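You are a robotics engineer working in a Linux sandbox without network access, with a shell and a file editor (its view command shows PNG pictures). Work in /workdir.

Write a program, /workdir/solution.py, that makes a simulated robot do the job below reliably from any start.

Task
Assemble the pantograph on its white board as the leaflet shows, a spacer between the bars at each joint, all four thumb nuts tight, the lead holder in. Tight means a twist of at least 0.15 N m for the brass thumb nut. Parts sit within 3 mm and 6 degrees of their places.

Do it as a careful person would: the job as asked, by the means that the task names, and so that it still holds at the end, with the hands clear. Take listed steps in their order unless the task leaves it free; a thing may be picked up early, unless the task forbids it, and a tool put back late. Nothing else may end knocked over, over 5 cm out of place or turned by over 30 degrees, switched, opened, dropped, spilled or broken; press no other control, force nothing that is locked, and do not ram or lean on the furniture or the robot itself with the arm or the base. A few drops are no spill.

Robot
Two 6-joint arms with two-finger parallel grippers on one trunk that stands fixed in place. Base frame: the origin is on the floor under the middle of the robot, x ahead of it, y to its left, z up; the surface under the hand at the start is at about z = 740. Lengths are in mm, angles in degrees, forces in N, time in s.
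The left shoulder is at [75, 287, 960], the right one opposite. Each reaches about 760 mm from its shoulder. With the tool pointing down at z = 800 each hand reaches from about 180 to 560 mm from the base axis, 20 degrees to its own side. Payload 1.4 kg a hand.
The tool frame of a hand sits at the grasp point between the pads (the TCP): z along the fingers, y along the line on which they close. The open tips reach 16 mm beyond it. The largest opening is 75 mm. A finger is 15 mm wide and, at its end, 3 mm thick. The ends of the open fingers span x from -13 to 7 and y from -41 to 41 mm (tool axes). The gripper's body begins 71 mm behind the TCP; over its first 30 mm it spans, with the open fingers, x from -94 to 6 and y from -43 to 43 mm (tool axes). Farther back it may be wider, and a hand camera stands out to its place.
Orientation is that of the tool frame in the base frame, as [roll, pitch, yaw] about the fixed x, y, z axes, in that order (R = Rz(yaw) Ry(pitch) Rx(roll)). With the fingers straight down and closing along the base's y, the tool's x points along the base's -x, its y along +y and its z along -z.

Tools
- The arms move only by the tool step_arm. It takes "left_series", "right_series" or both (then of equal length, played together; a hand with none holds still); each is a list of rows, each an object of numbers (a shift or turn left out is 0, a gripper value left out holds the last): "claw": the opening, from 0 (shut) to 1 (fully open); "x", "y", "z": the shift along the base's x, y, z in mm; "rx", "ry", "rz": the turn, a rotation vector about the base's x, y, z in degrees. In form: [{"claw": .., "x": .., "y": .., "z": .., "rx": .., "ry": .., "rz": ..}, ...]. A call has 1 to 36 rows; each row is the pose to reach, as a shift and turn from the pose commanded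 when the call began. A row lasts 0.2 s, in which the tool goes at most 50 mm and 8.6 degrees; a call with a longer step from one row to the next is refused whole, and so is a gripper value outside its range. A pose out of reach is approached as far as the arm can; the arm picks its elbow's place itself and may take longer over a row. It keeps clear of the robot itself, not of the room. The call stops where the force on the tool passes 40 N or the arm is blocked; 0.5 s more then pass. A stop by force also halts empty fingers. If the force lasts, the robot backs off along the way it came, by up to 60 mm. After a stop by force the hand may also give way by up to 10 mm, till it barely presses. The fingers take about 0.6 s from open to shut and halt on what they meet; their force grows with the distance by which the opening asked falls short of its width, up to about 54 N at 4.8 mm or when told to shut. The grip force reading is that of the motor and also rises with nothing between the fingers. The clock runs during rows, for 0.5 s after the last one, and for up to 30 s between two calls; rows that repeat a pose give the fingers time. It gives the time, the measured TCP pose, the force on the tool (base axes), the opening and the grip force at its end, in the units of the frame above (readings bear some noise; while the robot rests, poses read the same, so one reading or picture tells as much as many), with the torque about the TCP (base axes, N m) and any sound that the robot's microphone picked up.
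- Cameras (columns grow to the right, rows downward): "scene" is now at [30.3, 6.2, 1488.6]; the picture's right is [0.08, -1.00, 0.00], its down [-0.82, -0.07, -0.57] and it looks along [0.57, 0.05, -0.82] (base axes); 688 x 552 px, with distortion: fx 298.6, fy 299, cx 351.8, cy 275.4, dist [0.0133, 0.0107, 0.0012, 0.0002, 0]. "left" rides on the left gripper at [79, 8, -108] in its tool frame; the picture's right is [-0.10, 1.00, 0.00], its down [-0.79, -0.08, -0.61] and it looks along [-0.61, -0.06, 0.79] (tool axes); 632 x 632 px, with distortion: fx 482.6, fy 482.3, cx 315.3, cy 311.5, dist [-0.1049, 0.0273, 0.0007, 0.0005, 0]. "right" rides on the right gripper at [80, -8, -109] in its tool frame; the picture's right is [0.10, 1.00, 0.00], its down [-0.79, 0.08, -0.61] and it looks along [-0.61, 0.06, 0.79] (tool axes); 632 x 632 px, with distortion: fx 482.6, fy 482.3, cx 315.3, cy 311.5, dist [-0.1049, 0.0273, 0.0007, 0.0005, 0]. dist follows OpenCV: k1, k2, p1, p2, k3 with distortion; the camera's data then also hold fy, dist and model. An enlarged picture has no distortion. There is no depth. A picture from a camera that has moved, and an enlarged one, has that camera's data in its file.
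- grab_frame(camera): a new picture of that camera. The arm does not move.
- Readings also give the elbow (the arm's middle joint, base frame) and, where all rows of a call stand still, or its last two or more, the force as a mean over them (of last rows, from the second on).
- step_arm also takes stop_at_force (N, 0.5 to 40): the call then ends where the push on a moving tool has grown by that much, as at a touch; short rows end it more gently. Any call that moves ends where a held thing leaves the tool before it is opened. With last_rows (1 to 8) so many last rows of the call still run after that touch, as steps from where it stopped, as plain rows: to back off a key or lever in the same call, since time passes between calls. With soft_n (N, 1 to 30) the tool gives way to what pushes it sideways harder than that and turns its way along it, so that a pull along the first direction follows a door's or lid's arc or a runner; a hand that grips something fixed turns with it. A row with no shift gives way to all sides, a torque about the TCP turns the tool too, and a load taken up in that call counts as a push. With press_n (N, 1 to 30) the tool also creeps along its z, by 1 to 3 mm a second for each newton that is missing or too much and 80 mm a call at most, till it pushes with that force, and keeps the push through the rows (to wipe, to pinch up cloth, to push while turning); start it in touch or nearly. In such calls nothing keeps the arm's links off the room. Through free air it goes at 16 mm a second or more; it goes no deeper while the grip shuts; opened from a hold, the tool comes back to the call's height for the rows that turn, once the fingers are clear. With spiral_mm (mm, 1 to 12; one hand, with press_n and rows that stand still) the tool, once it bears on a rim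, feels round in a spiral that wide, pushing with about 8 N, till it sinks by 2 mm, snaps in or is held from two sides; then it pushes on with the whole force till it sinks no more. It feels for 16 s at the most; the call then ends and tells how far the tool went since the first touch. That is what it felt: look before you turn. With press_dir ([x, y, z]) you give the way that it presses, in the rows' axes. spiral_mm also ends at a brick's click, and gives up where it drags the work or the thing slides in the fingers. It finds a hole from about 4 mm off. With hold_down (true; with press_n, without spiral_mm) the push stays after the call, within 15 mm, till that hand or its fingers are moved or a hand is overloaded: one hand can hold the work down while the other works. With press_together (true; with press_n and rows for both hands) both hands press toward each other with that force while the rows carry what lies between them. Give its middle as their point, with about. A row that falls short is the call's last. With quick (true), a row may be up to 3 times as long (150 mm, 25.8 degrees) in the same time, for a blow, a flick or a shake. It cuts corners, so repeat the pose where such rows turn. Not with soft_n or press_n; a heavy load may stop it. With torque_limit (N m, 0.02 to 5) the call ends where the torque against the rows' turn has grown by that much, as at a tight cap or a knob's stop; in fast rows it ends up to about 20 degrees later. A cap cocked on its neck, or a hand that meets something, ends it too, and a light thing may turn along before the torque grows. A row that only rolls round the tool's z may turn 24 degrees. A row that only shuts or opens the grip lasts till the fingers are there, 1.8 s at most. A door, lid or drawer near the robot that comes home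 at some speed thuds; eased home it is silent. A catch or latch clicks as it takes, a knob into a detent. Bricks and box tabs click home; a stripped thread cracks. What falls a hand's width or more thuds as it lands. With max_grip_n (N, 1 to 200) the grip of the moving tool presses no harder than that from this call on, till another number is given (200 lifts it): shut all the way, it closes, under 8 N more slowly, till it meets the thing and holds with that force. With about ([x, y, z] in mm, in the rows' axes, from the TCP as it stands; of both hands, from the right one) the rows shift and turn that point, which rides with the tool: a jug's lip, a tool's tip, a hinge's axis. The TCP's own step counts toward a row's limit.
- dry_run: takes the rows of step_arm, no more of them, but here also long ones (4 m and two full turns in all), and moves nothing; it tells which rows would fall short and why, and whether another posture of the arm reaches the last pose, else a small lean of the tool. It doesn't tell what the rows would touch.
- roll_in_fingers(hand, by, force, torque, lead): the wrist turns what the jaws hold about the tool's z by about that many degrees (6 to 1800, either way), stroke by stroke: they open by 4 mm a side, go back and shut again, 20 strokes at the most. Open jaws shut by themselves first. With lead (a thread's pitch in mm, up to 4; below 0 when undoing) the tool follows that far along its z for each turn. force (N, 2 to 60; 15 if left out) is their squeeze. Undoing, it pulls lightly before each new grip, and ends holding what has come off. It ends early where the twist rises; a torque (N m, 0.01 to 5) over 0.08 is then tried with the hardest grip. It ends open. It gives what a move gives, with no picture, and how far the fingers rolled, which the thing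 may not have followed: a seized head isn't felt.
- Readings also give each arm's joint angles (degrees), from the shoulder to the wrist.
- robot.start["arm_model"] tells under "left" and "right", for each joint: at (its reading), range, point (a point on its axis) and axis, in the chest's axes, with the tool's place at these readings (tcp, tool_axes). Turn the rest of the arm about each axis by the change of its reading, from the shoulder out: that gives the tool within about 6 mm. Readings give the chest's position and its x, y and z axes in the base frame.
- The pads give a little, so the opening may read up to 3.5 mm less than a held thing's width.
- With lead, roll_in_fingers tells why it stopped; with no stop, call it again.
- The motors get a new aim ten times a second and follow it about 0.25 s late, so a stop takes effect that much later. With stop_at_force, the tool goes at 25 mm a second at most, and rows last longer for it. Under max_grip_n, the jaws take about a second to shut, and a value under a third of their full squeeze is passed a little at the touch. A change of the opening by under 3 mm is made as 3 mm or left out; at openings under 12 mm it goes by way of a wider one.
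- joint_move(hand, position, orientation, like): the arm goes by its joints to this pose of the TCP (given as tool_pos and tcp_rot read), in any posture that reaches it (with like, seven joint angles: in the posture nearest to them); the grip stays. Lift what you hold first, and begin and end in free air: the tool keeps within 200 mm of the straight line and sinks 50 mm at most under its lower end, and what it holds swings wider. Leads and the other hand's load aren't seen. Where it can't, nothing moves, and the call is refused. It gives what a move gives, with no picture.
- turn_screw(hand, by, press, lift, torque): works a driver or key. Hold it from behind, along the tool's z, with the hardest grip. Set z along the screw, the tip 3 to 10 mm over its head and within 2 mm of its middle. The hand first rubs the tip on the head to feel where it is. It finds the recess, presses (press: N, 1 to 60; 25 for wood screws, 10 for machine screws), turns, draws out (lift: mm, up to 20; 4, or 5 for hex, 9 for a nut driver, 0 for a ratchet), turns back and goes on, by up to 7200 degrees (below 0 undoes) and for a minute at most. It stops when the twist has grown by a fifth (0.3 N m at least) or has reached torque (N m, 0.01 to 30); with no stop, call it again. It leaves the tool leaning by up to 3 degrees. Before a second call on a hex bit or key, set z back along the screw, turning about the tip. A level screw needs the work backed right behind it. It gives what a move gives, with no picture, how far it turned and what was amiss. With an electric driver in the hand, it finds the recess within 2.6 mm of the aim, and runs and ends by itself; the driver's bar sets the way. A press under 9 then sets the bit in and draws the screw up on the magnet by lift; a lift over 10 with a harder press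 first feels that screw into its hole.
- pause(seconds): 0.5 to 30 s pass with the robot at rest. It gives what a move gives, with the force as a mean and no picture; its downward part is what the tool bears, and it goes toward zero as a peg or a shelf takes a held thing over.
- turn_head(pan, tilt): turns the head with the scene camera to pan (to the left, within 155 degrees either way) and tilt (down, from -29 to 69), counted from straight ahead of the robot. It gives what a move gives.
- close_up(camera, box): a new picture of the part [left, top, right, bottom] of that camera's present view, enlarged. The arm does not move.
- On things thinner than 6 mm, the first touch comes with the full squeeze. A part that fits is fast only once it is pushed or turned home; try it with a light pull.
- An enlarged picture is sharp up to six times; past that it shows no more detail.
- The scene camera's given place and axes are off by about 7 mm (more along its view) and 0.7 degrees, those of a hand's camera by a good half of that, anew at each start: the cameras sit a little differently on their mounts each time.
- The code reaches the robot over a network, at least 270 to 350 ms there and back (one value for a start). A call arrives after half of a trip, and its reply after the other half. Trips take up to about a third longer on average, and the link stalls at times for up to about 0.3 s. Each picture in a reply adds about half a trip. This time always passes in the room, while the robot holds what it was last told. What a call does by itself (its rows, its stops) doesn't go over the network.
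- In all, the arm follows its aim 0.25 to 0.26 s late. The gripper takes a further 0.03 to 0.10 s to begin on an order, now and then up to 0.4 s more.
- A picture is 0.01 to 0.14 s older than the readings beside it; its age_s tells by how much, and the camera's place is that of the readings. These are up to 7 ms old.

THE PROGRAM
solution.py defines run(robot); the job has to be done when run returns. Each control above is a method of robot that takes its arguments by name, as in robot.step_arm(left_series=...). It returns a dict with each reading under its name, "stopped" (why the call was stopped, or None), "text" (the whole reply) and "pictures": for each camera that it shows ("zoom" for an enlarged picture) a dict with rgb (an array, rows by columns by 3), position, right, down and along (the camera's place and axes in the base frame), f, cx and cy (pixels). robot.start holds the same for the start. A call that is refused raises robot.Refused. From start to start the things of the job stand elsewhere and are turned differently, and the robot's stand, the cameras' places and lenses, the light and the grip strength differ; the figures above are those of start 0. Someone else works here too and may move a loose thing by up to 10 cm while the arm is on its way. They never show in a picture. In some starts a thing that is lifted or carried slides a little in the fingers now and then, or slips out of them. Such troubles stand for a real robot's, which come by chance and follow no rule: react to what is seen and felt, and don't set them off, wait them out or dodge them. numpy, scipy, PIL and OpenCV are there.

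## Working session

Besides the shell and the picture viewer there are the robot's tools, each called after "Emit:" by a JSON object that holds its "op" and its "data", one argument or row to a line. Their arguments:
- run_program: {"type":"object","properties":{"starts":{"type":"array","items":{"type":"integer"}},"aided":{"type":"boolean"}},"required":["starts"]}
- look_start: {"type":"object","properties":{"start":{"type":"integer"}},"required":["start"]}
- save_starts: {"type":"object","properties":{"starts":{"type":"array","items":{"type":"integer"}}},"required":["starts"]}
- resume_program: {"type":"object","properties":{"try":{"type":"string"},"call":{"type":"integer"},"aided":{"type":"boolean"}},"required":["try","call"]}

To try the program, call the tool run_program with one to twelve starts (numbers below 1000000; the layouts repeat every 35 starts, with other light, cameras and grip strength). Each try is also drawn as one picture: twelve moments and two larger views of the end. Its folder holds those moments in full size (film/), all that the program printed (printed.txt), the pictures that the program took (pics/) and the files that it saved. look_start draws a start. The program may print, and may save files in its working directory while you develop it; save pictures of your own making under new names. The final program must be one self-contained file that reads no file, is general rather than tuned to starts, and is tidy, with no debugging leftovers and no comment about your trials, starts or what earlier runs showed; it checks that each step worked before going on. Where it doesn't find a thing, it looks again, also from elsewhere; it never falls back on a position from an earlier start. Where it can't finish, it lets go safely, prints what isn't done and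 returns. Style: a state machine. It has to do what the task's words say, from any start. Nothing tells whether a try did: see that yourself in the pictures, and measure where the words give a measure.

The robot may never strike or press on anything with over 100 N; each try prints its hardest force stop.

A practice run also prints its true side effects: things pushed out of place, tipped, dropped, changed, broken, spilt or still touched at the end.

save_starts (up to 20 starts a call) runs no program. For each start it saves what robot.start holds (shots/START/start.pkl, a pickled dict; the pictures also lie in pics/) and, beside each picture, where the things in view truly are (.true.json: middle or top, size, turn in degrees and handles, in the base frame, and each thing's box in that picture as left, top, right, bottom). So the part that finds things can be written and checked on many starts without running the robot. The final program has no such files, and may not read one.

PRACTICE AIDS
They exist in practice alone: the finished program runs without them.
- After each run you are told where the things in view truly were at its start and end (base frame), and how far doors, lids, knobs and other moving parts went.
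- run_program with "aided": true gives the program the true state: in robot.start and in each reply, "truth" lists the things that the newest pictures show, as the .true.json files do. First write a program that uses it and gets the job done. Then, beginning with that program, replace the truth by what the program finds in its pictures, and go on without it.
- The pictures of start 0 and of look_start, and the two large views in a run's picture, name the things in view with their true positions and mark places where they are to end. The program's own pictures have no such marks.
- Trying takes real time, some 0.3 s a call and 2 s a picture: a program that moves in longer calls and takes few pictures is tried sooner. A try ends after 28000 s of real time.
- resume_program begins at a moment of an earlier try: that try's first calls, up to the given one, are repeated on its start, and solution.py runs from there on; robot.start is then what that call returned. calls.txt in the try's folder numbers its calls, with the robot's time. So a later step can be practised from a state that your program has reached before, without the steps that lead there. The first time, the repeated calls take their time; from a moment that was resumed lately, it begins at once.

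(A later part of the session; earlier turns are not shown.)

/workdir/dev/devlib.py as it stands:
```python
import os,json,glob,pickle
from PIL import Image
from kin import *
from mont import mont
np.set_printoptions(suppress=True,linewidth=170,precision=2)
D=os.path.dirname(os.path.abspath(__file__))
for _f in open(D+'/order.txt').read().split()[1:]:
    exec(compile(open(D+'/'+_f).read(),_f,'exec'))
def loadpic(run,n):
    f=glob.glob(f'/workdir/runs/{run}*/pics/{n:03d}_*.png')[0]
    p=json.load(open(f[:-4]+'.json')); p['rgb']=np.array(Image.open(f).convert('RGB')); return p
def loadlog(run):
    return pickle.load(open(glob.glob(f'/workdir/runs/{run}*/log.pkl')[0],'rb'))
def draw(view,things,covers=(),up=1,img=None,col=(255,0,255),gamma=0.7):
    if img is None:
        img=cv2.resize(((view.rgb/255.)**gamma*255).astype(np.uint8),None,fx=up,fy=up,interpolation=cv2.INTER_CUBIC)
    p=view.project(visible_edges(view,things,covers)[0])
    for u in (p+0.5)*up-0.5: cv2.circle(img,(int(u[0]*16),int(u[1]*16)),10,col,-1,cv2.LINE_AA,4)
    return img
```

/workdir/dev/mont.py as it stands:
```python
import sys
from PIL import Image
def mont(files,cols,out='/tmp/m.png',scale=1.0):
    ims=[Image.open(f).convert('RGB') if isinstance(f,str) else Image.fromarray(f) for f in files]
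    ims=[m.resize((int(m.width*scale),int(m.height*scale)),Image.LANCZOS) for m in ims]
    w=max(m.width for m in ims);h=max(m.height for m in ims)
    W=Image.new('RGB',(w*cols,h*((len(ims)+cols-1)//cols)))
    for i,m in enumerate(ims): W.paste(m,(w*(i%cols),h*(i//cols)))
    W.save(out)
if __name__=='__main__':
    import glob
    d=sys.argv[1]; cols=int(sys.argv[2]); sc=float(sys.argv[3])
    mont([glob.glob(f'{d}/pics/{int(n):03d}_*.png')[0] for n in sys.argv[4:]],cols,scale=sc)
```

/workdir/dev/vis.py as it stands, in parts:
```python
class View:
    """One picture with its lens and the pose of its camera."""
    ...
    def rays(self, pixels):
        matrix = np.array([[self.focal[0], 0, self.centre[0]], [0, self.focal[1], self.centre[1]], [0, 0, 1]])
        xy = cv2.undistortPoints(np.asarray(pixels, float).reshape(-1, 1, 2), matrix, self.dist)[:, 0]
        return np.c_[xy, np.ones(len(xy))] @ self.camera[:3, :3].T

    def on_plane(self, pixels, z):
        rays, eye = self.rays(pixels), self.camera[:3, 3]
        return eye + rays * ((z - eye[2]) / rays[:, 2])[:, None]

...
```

View /tmp/m.png

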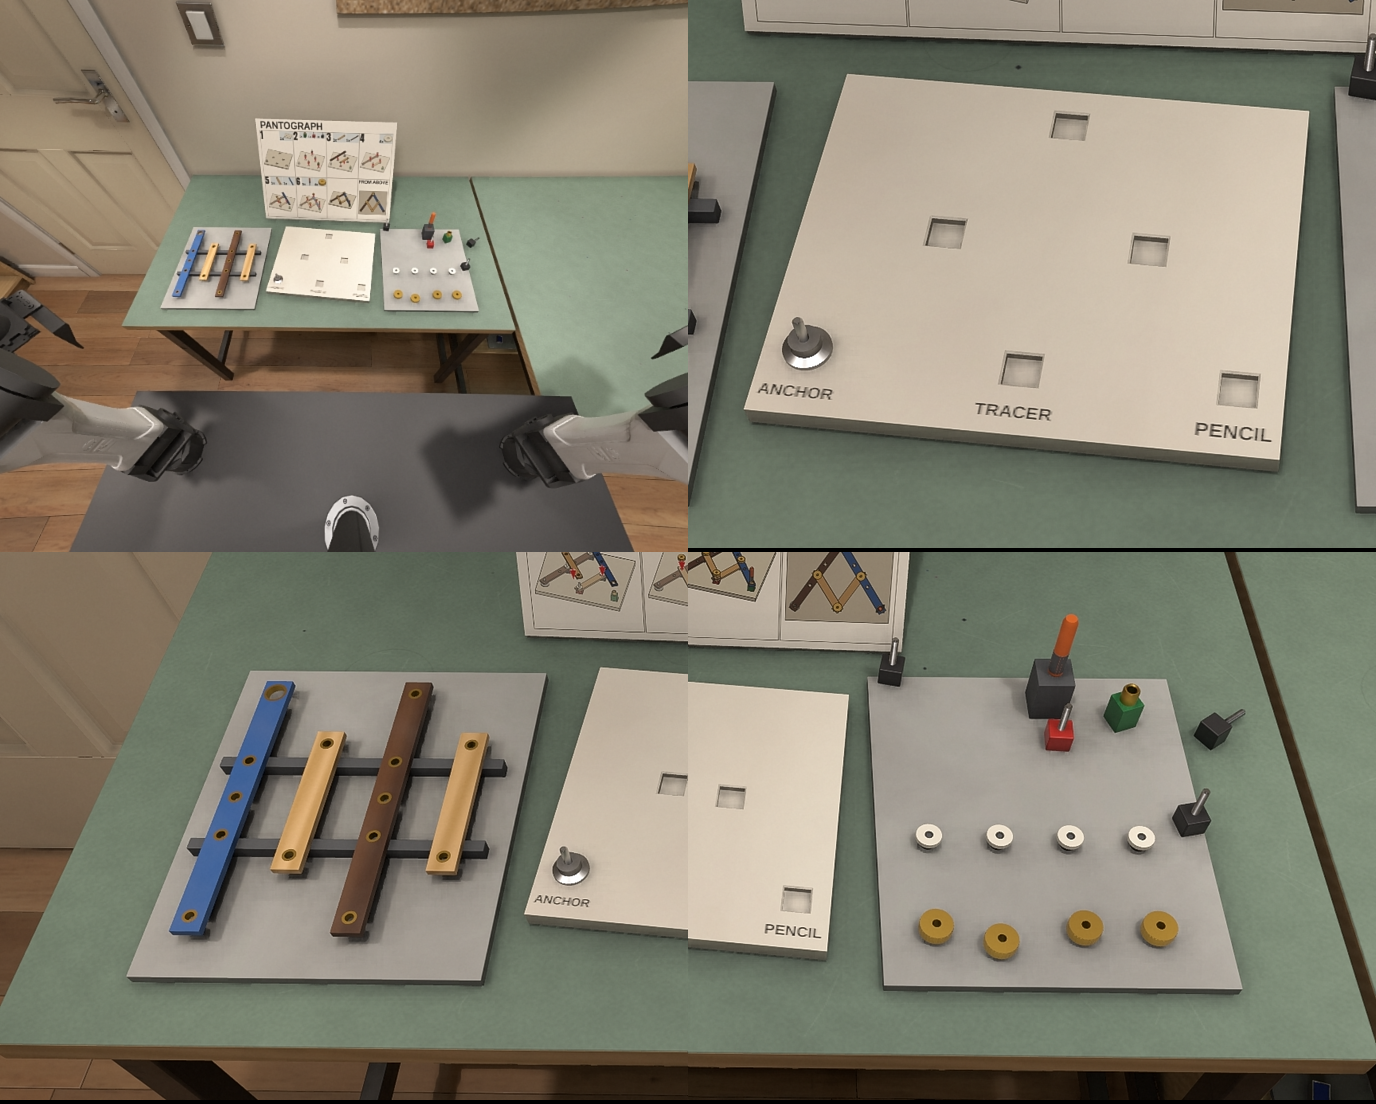

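```bash
cd /workdir/dev; python3 - <<'E'
import glob
from mont import mont
fs=[f'/workdir/runs/008_start{s}/pics/009_zoom.png' for s in (0,1,3,4,5,7,9,12,13,19,25,32)]
mont(fs,4,scale=0.66)
E
cat > layouts.py <<'E'
import json,glob,numpy as np
def layout(n):
    out=[]
    for f in sorted(glob.glob(f'/workdir/shots/{n}/pics/*.true.json')):
        for t in json.load(open(f))['things']:
            if not any(o['name']==t['name'] and np.allclose(o['centre'],t['centre'],atol=2) for o in out): out.append(t)
    return out
if __name__=='__main__':
    for n in range(35):
        L=layout(n)
        b=[t for t in L if t['name']=='pantograph board'][0]
        br=[t for t in L if t['name']=='long brown bar']
        lf=[t for t in L if 'leaf' in t['name']]
        print(n,len(L),'B',b['centre'][:2],b['yaw']+90,'br',br[0]['centre'][:2] if br else None,'lf',[(t['centre'],t['size'],t['yaw'],t['tilt']) for t in lf],[(t['name'][0],int(t['centre'][0]),int(t['centre'][1]),t['tilt']) for t in L if ('pivot' in t['name'] and 'board' not in t['name'] or 'socket' in t['name']) and t['tilt']>3])
E
python3 layouts.py
```

```text
0 16 B [565.0, 92.0] -5.0 br [553.0, 375.0] lf [] [('b', 652, -384, 90)]
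1 16 B [431.0, 106.0] -2.0 br [403.0, 375.0] lf [] [('b', 401, -47, 71)]
2 16 B [485.0, 139.0] 2.0 br [503.0, 425.0] lf [] []
3 16 B [502.0, 156.0] -1.0 br [503.0, 425.0] lf [] [('b', 577, -2, 72)]
4 16 B [569.0, 102.0] 1.0 br [553.0, 375.0] lf [] [('b', 510, -54, 71)]
5 16 B [471.0, 57.0] 0.0 br [453.0, 325.0] lf [] [('b', 382, -107, 77), ('b', 458, -101, 74)]
6 16 B [467.0, 80.0] -1.0 br [453.0, 375.0] lf [] [('b', 639, -161, 90)]
7 16 B [408.0, 180.0] 1.0 br [403.0, 475.0] lf [] [('b', 595, -63, 90)]
8 16 B [459.0, 94.0] -3.0 br [453.0, 375.0] lf [] [('b', 550, -378, 90)]
9 16 B [568.0, -5.0] 0.0 br [553.0, 275.0] lf [] [('b', 720, -226, 28), ('b', 426, -148, 90)]
10 16 B [430.0, 3.0] 2.0 br [453.0, 275.0] lf [] [('b', 258, -418, 90)]
11 16 B [586.0, 90.0] 3.0 br [553.0, 375.0] lf [] [('b', 361, -170, 90)]
12 16 B [420.0, 148.0] 5.0 br [403.0, 425.0] lf [] [('b', 580, -31, 63), ('b', 394, -332, 90)]
13 16 B [568.0, 145.0] 0.0 br [553.0, 425.0] lf [] [('b', 667, -5, 67)]
14 16 B [469.0, 150.0] 0.0 br [503.0, 425.0] lf [] [('b', 689, -250, 90), ('b', 686, -165, 90)]
15 16 B [494.0, 2.0] 3.0 br [503.0, 275.0] lf [] [('b', 528, -152, 72)]
16 16 B [520.0, 2.0] -1.0 br [503.0, 275.0] lf [] [('b', 557, -150, 67)]
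17 16 B [440.0, 194.0] -3.0 br [453.0, 475.0] lf [] [('r', 390, -280, 90)]
18 16 B [526.0, 50.0] 2.0 br [503.0, 325.0] lf [] [('b', 682, -164, 90)]
19 16 B [438.0, 43.0] 0.0 br [453.0, 325.0] lf [] [('b', 620, -267, 26)]
20 16 B [450.0, 52.0] -1.0 br [453.0, 325.0] lf [] [('b', 511, -102, 70)]
21 16 B [449.0, 89.0] 0.0 br [453.0, 375.0] lf [] [('b', 648, -254, 90)]
22 16 B [480.0, 201.0] 4.0 br [453.0, 475.0] lf [] []
23 16 B [533.0, -5.0] 2.0 br [553.0, 275.0] lf [] []
24 16 B [491.0, 159.0] -1.0 br [503.0, 425.0] lf [] [('b', 577, -1, 74)]
25 16 B [527.0, 36.0] -3.0 br [553.0, 325.0] lf [] [('b', 694, -98, 90), ('r', 530, -435, 90)]
26 16 B [446.0, 89.0] -1.0 br [453.0, 375.0] lf [] []
27 16 B [480.0, 96.0] 6.0 br [503.0, 375.0] lf [] [('b', 690, -175, 90), ('b', 685, -121, 90)]
28 16 B [398.0, 0.0] 3.0 br [403.0, 275.0] lf [] [('b', 368, -475, 90)]
29 16 B [498.0, 139.0] -3.0 br [503.0, 425.0] lf [] []
30 16 B [536.0, 99.0] -1.0 br [503.0, 375.0] lf [] []
31 16 B [428.0, 90.0] 2.0 br [403.0, 375.0] lf [] []
32 16 B [419.0, -15.0] 1.0 br [453.0, 275.0] lf [] [('b', 631, -194, 58)]
33 16 B [514.0, 152.0] 2.0 br [503.0, 425.0] lf [] [('b', 468, -1, 69)]
34 16 B [532.0, -5.0] 3.0 br [503.0, 275.0] lf [] [('b', 507, -490, 90)]Traceback (most recent call last):
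  File "<stdin>", line 4, in <module>
  File "/workdir/dev/mont.py", line 4, in mont
    ims=[Image.open(f).convert('RGB') if isinstance(f,str) else Image.fromarray(f) for f in files]
         ~~~~~~~~~~^^^
    fp = builtins.open(filename, "rb")
FileNotFoundError: [Errno 2] No such file or directory: '/workdir/runs/008_start3/pics/009_zoom.png'
```

View /tmp/m.png

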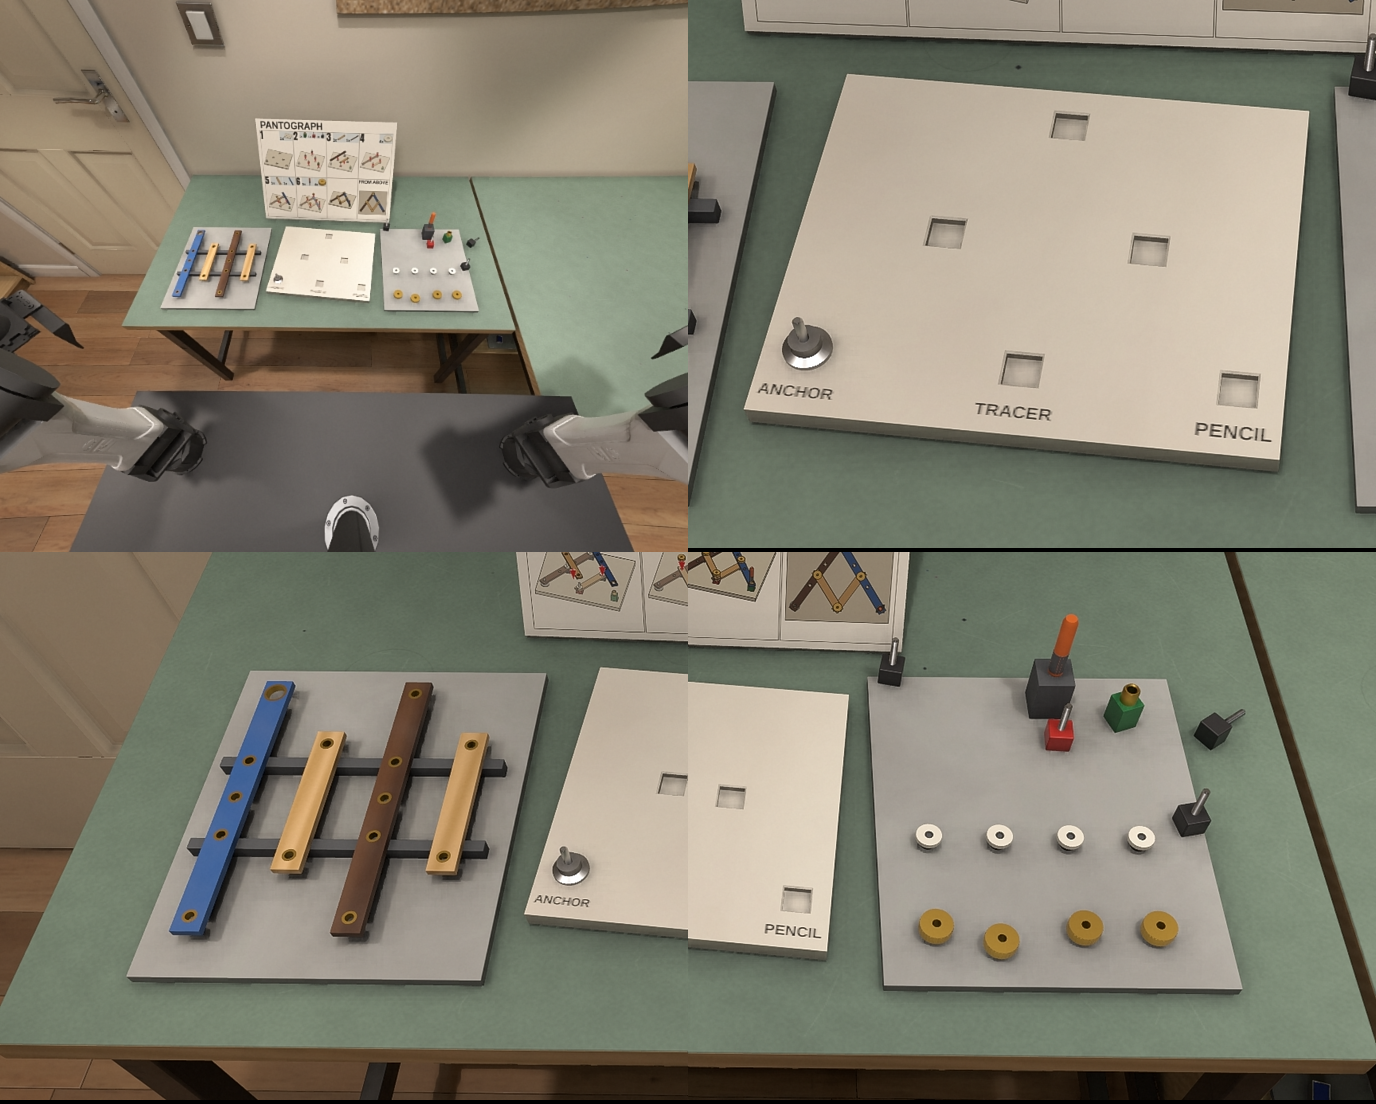

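```bash
cd /workdir/dev; python3 - <<'E'
import glob
from mont import mont
fs=[sorted(glob.glob(f'/workdir/runs/008_start{s}/pics/*.png'))[-1] for s in (0,1,3,4,5,7,9,12,13,19,25,32)]
mont(fs,4,scale=0.66)
fs=[sorted(glob.glob(f'/workdir/runs/008_start{s}/pics/*.png'))[-4] for s in (1,3,4,5,7,9,12,19,32)]
mont(fs,3,out='/tmp/m2.png',scale=0.8)
E
```

```text
(no output)
```

View /tmp/m.png

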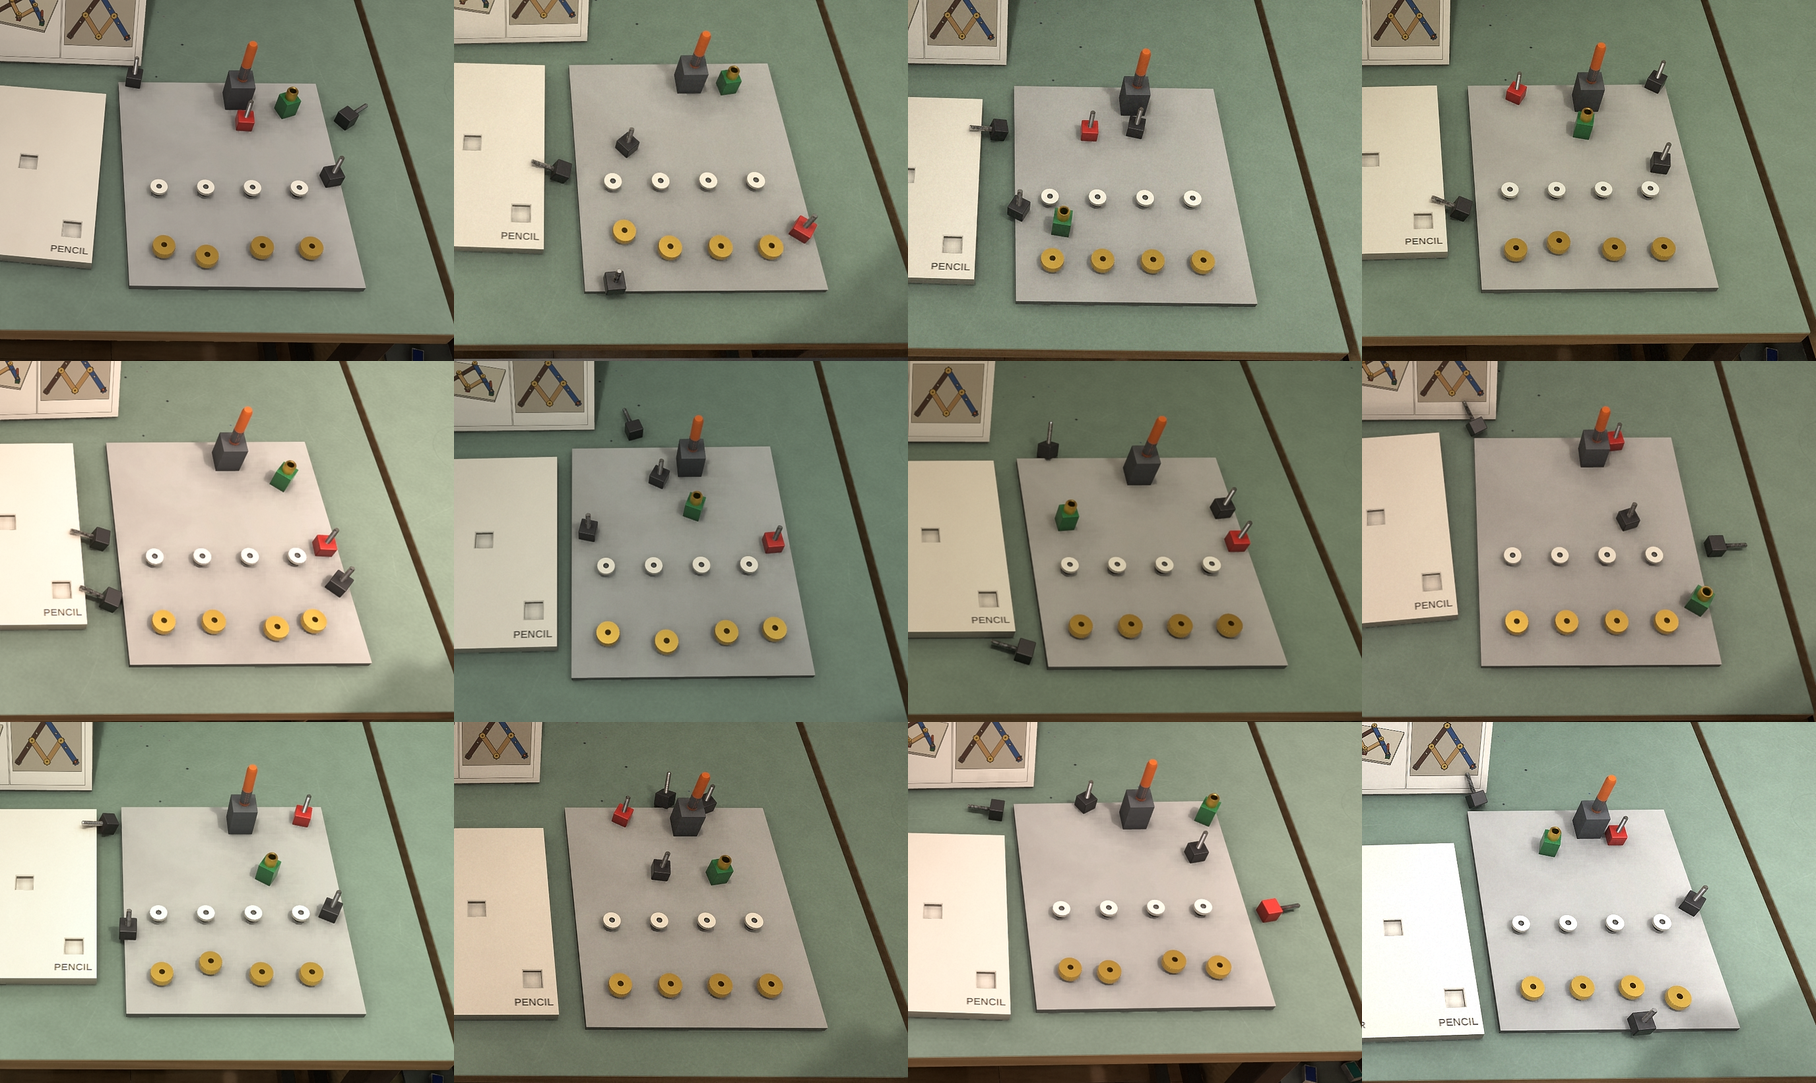

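View /tmp/m2.png

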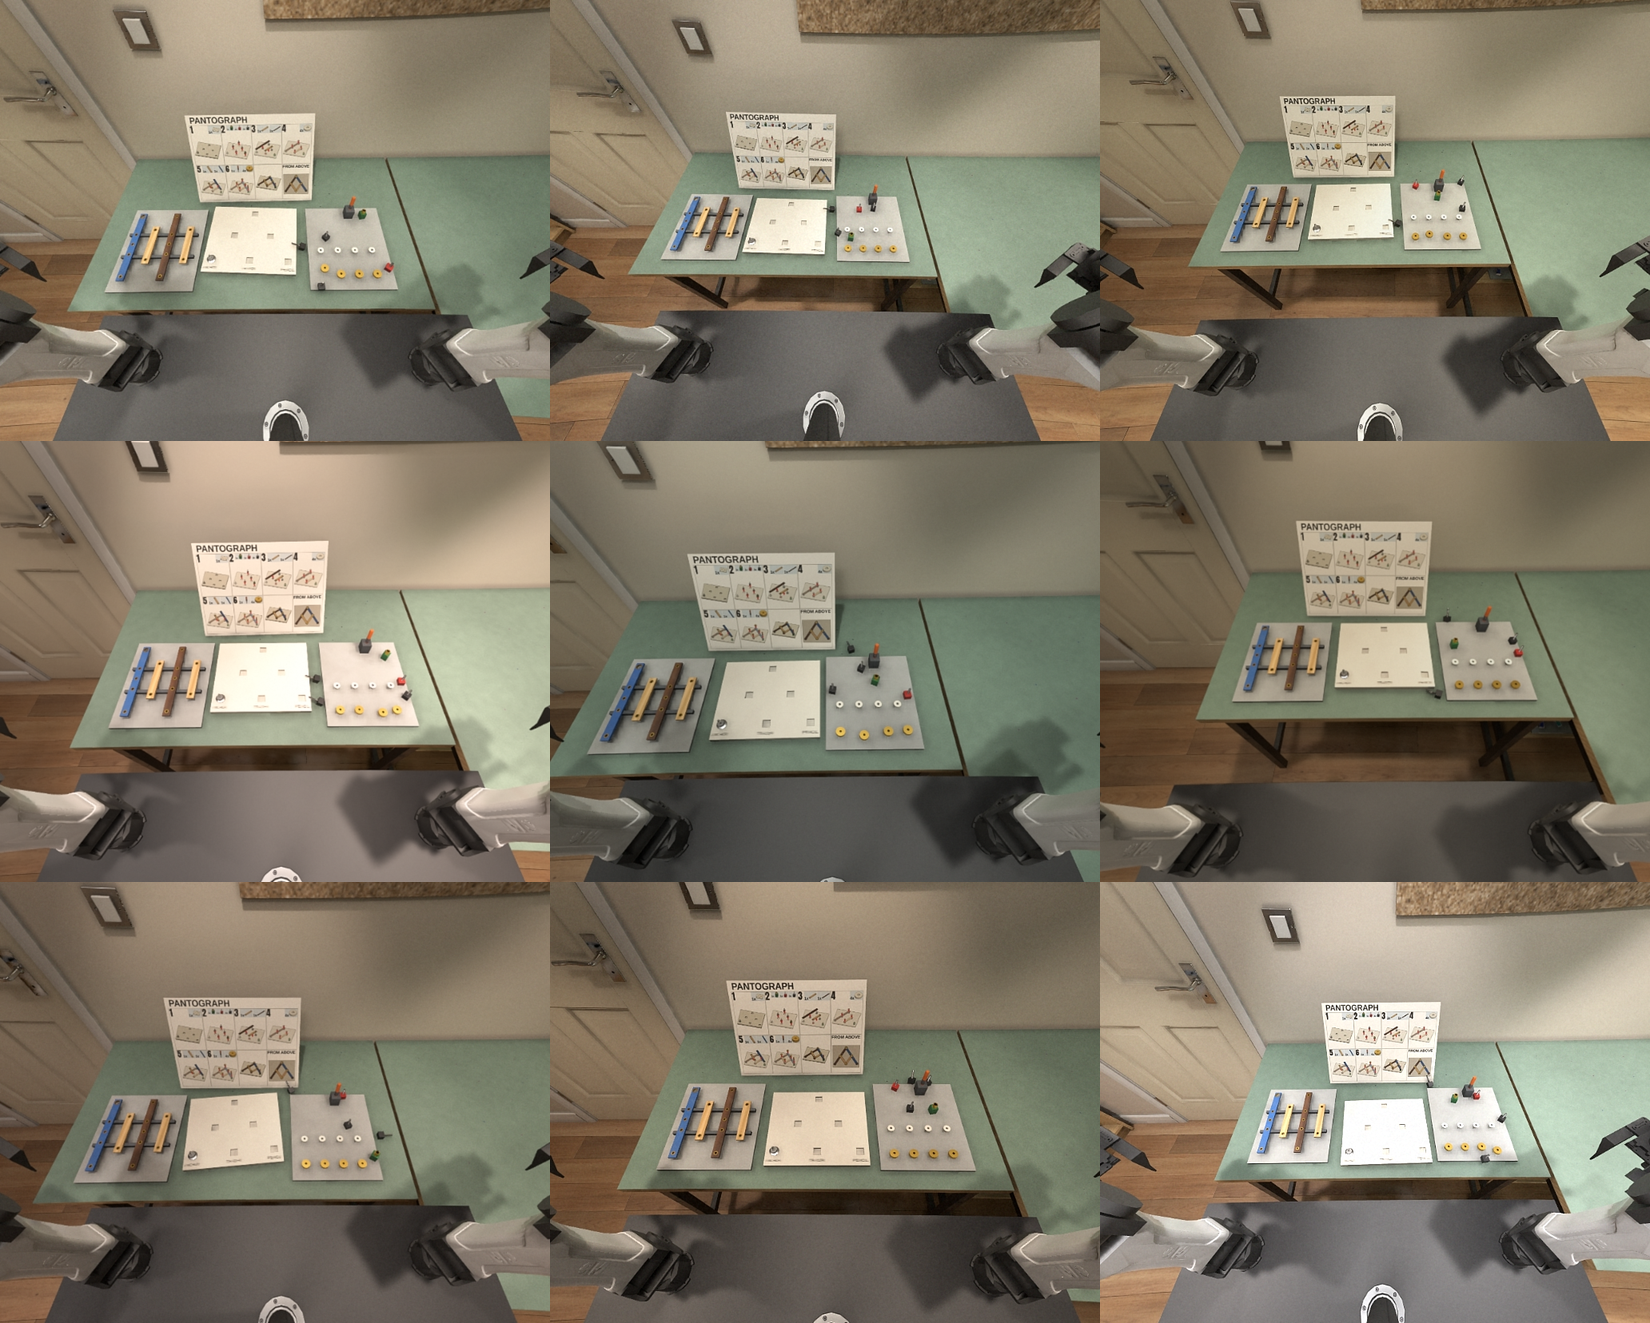

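```bash
cd /workdir/dev; cat > /tmp/a.py <<'E'
import sys; sys.path.insert(0,'/workdir/dev')
from devlib import *
from layouts import layout
v=View(loadpic('008_start0',6))
for z in (880,893,900):
    print(z,v.on_plane([[135,392],[573,396],[70,551],[635,551],[185,455],[522,455]],z)[:,:2].round())
print('leaflet bottom',v.on_plane([[265,219],[388,222]],742))
print(v.rays([[255,119],[397,123]]), v.camera[:3,3])
print('table',v.on_plane([[124,326],[515,330],[192,176],[472,178]],740))
import json
print(json.load(open('/workdir/start0/pics/000_scene.json')).keys())
import pickle
s=pickle.load(open('/workdir/shots/0/start.pkl','rb')); print([k for k in s]); print(s['text'][:1500])
for n in (0,1,9):
    print([(t['name'],t['centre'],t['size']) for t in layout(n) if 'holder' in t['name']])
E
python3 /tmp/a.py; cat ../runs/016_start31/log.txt | cut -c1-220 | grep -n -i -E "TEXT|lifted|held" | head; cat ../runs/015_start31/log.txt | cut -c1-260 | grep -n -i -E "TEXT|lifted" | head; grep -i -E "TEXT|lifted" ../runs/01[0-4]_start31/log.txt ../runs/017_start31/log.txt | cut -c1-260
```

```text
880 [[ 171.  417.]
 [ 165. -422.]
 [ -47.  414.]
 [ -46. -416.]
 [  67.  289.]
 [  68. -294.]]
893 [[ 168.  408.]
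 [ 162. -413.]
 [ -45.  405.]
 [ -44. -407.]
 [  66.  283.]
 [  67. -288.]]
900 [[ 166.  404.]
 [ 160. -408.]
 [ -44.  401.]
 [ -43. -402.]
 [  66.  279.]
 [  66. -284.]]
leaflet bottom [[ 769.58  300.55  742.  ]
 [ 755.87 -123.4   742.  ]]
[[ 0.99  0.32 -0.54]
 [ 0.98 -0.15 -0.54]] [  29.8    0.1 1487.7]
table [[ 372.33  612.33  740.  ]
 [ 360.6  -436.49  740.  ]
 [1000.75  620.28  740.  ]
 [ 990.79 -463.29  740.  ]]
dict_keys(['position', 'right', 'down', 'along', 'f', 'cx', 'cy', 'fy', 'dist', 'model', 'age_s'])
['stopped', 'text', 'time_s', 'left_tool_pos', 'left_tcp_rot', 'left_wrist_force', 'left_ft_torque', 'left_finger_gap', 'left_grip_force', 'left_joint angles', 'left_elbow', 'right_tool_pos', 'right_tcp_rot', 'right_wrist_force', 'right_ft_torque', 'right_finger_gap', 'right_grip_force', 'right_joint angles', 'right_elbow', 'chest position', 'chest axes', 'head pan, tilt', 'pictures', 'arm_model']
time_s: 0.0
left_tool_pos: [254.2, 102.0, 1014.5]
left_tcp_rot: [-179.9, 0.2, 179.9]
left_wrist_force: [0.3, 0.4, -0.2]
left_ft_torque: [-0.05, 0.03, 0.02]
left_finger_gap: 74.9
left_grip_force: 0.1
left_joint angles: [39.8, 8.5, 0.0, 87.6, 83.7, 90.1, 39.7]
left_elbow: [105.0, 262.1, 1220.9]
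right_tool_pos: [340.8, -196.6, 969.9]
right_tcp_rot: [179.9, -0.4, -179.8]
right_wrist_force: [-0.7, 0.3, 0.4]
right_ft_torque: [0.0, -0.01, -0.01]
right_finger_gap: 74.9
right_grip_force: 0.1
right_joint angles: [17.6, 15.4, 0.0, 89.4, 75.5, 89.8, 17.4]
right_elbow: [146.2, -273.0, 1215.1]
chest position: [0.1, 0.2, 959.9]
chest axes: [[1.0, 0.0, 0.0], [0.0, 1.0, 0.0], [0.0, 0.0, 1.0]]
head pan, tilt: [4.7, 55.3]
[('orange lead holder', [670.0, -235.0, 803.0], [12.0, 12.0, 100.0])]
[('orange lead holder', [524.0, -228.0, 803.0], [12.0, 12.0, 100.0])]
[('orange lead holder', [670.0, -335.0, 803.0], [12.0, 12.0, 100.0])]
5:[117 230s] lifted pos [ 293.05 -126.29  808.91] lag [-1.69 -1.22 -2.03  0.02  0.6  -0.11] F [-0.5  0.6 -1.8] T [ 0.   -0.02 -0.03] gap 23.5 54.4
6:[118 230s] find nut held [ 0.68  0.41 -1.13 -0.16  0.14  0.  ] [0.18 0.16 0.21 0.14 0.16 0.01] 0.71 209
7:[118 230s] held [ 2.99 -0.11 20.27] [ 0.12  1.    0.48  0.02  0.23 -0.09]
8:[119 232s] TEXT step_arm ['stopped in row 2 (right hand): the held thing left the tool; the commanded pose is now the measured one']
../runs/010_start31/log.txt:[67 156s] ['stopped', 'text', 'time_s', 'left_tool_pos', 'left_tcp_rot', 'left_wrist_force', 'left_mean force', 'left_ft_torque', 'left_finger_gap', 'left_grip_force', 'left_joint angles', 'left_elbow', 'right_tool_pos', 'right_tcp_
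../runs/012_start31/log.txt:[88 184s] lifted pos [ 409.95 -170.67  819.76] lag [-1.81 -1.5  -4.35 -0.37  0.31  0.07] F [ 0.   0.2 -1. ] T [ 0.02  0.   -0.01] gap 20.2 0.0 None ['stops so far: 1, the hardest at 40 N']
../runs/012_start31/log.txt:[130 242s] lifted pos [ 374.15 -127.73  802.57] lag [-2.03 -2.08 -4.04 -0.43  0.18  0.32] F [ 0.2  0.7 -1.5] T [0.01 0.01 0.  ] gap 18.8 54.5 None ['stops so far: 1, the hardest at 40 N']
../runs/012_start31/log.txt:[170 298s] lifted pos [ 297.1  -124.41  807.54] lag [-0.41  0.21 -0.67  0.21  0.16  0.21] F [ 0.8  0.3 -0.5] T [ 0.   -0.04 -0.05] gap 23.2 54.2 None ['stops so far: 1, the hardest at 40 N']
../runs/013_start31/log.txt:[67 154s] TEXT step_arm ["right hand out of reach, approached as far as the arm can: row 1 (row 1: the arm can't take that pose from this posture; short by 11.0 mm and 0.0 degrees)"]
../runs/013_start31/log.txt:[67 154s] ['stopped', 'text', 'time_s', 'left_tool_pos', 'left_tcp_rot', 'left_wrist_force', 'left_ft_torque', 'left_finger_gap', 'left_grip_force', 'left_joint angles', 'left_elbow', 'right_tool_pos', 'right_tcp_rot', 'right_wrist_
../runs/013_start31/log.txt:[140 276s] ['stopped', 'text', 'time_s', 'left_tool_pos', 'left_tcp_rot', 'left_wrist_force', 'left_ft_torque', 'left_finger_gap', 'left_grip_force', 'left_joint angles', 'left_elbow', 'right_tool_pos', 'right_tcp_rot', 'right_wrist
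../runs/014_start31/log.txt:[76 171s] lifted pos [ 409.35 -169.77  821.01] lag [-1.8  -2.33 -3.03 -0.14  0.51 -0.21] F [-0.2  0.1 -1.7] T [-0.02 -0.01 -0.04] gap 4.2 54.0
../runs/014_start31/log.txt:[105 212s] lifted pos [ 374.95 -127.71  800.94] lag [-0.27 -1.85 -3.51 -0.2   0.54  0.1 ] F [ 0.1  0.6 -1.5] T [ 0.01 -0.01 -0.03] gap 18.5 54.5
../runs/014_start31/log.txt:[131 250s] lifted pos [ 296.04 -125.69  804.07] lag [-0.74 -1.67 -2.47  0.03  0.4  -0.06] F [-0.2  0.5 -1.6] T [0.02 0.01 0.03] gap 23.5 53.9
../runs/014_start31/log.txt:[134 256s] TEXT step_arm ['right hand out of reach, approached as far as the arm can: row 10 (row 10: joint 4 at its end (1 is at the shoulder); short by 12.0 mm and 1.0 degrees)']
../runs/014_start31/log.txt:[135 257s] TEXT step_arm ['right hand out of reach, approached as far as the arm can: row 1 (row 1: joint 4 at its end (1 is at the shoulder); short by 11.0 mm and 1.0 degrees)']
../runs/014_start31/log.txt:[137 259s] TEXT step_arm ['right hand out of reach, approached as far as the arm can: row 2 (row 2: joint 4 at its end (1 is at the shoulder); short by 8.0 mm and 1.0 degrees)']
../runs/014_start31/log.txt:[138 260s] TEXT step_arm ['right hand out of reach, approached as far as the arm can: row 1 (row 1: joint 4 at its end (1 is at the shoulder); short by 6.0 mm and 1.0 degrees)']
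../runs/014_start31/log.txt:[139 261s] TEXT step_arm ['right hand out of reach, approached as far as the arm can: row 1 (row 1: joint 4 at its end (1 is at the shoulder); short by 6.0 mm and 0.0 degrees)']
../runs/014_start31/log.txt:[140 262s] TEXT step_arm ['right hand out of reach, approached as far as the arm can: row 1 (row 1: joint 4 at its end (1 is at the shoulder); short by 6.0 mm and 0.0 degrees)']
../runs/014_start31/log.txt:[141 263s] TEXT step_arm ['right hand out of reach, approached as far as the arm can: row 1 (row 1: joint 4 at its end (1 is at the shoulder); short by 6.0 mm and 0.0 degrees)']
../runs/014_start31/log.txt:[142 264s] TEXT step_arm ["right hand out of reach, approached as far as the arm can: row 1 (row 1: the arm can't take that pose from this posture; short by 7.0 mm and 0.0 degrees)"]
../runs/014_start31/log.txt:[144 266s] TEXT step_arm ['right hand out of reach, approached as far as the arm can: row 1 (row 1: joint 4 at its end (1 is at the shoulder); short by 7.0 mm and 0.0 degrees)']
../runs/014_start31/log.txt:[145 267s] TEXT step_arm ['right hand out of reach, approached as far as the arm can: row 1 (row 1: joint 4 at its end (1 is at the shoulder); short by 5.0 mm and 0.0 degrees)']
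../runs/014_start31/log.txt:[146 268s] TEXT step_arm ['right hand out of reach, approached as far as the arm can: row 1 (row 1: joint 4 at its end (1 is at the shoulder); short by 7.0 mm and 0.0 degrees)']
../runs/014_start31/log.txt:[147 270s] TEXT step_arm ['right hand out of reach, approached as far as the arm can: row 1 (row 1: joint 4 at its end (1 is at the shoulder); short by 6.0 mm and 0.0 degrees)']
../runs/014_start31/log.txt:[148 271s] TEXT step_arm ['right hand out of reach, approached as far as the arm can: row 1 (row 1: joint 4 at its end (1 is at the shoulder); short by 6.0 mm and 0.0 degrees)']
../runs/014_start31/log.txt:[149 272s] TEXT step_arm ['right hand out of reach, approached as far as the arm can: row 1 (row 1: joint 4 at its end (1 is at the shoulder); short by 6.0 mm and 0.0 degrees)']
../runs/017_start31/log.txt:[119 233s] lifted pos [ 292.95 -126.79  808.37] lag [-1.79 -1.66 -2.35  0.06  0.38 -0.03] F [-0.2  0.2 -1.4] T [ 0.04 -0.03 -0.04] gap 23.5 54.4
```

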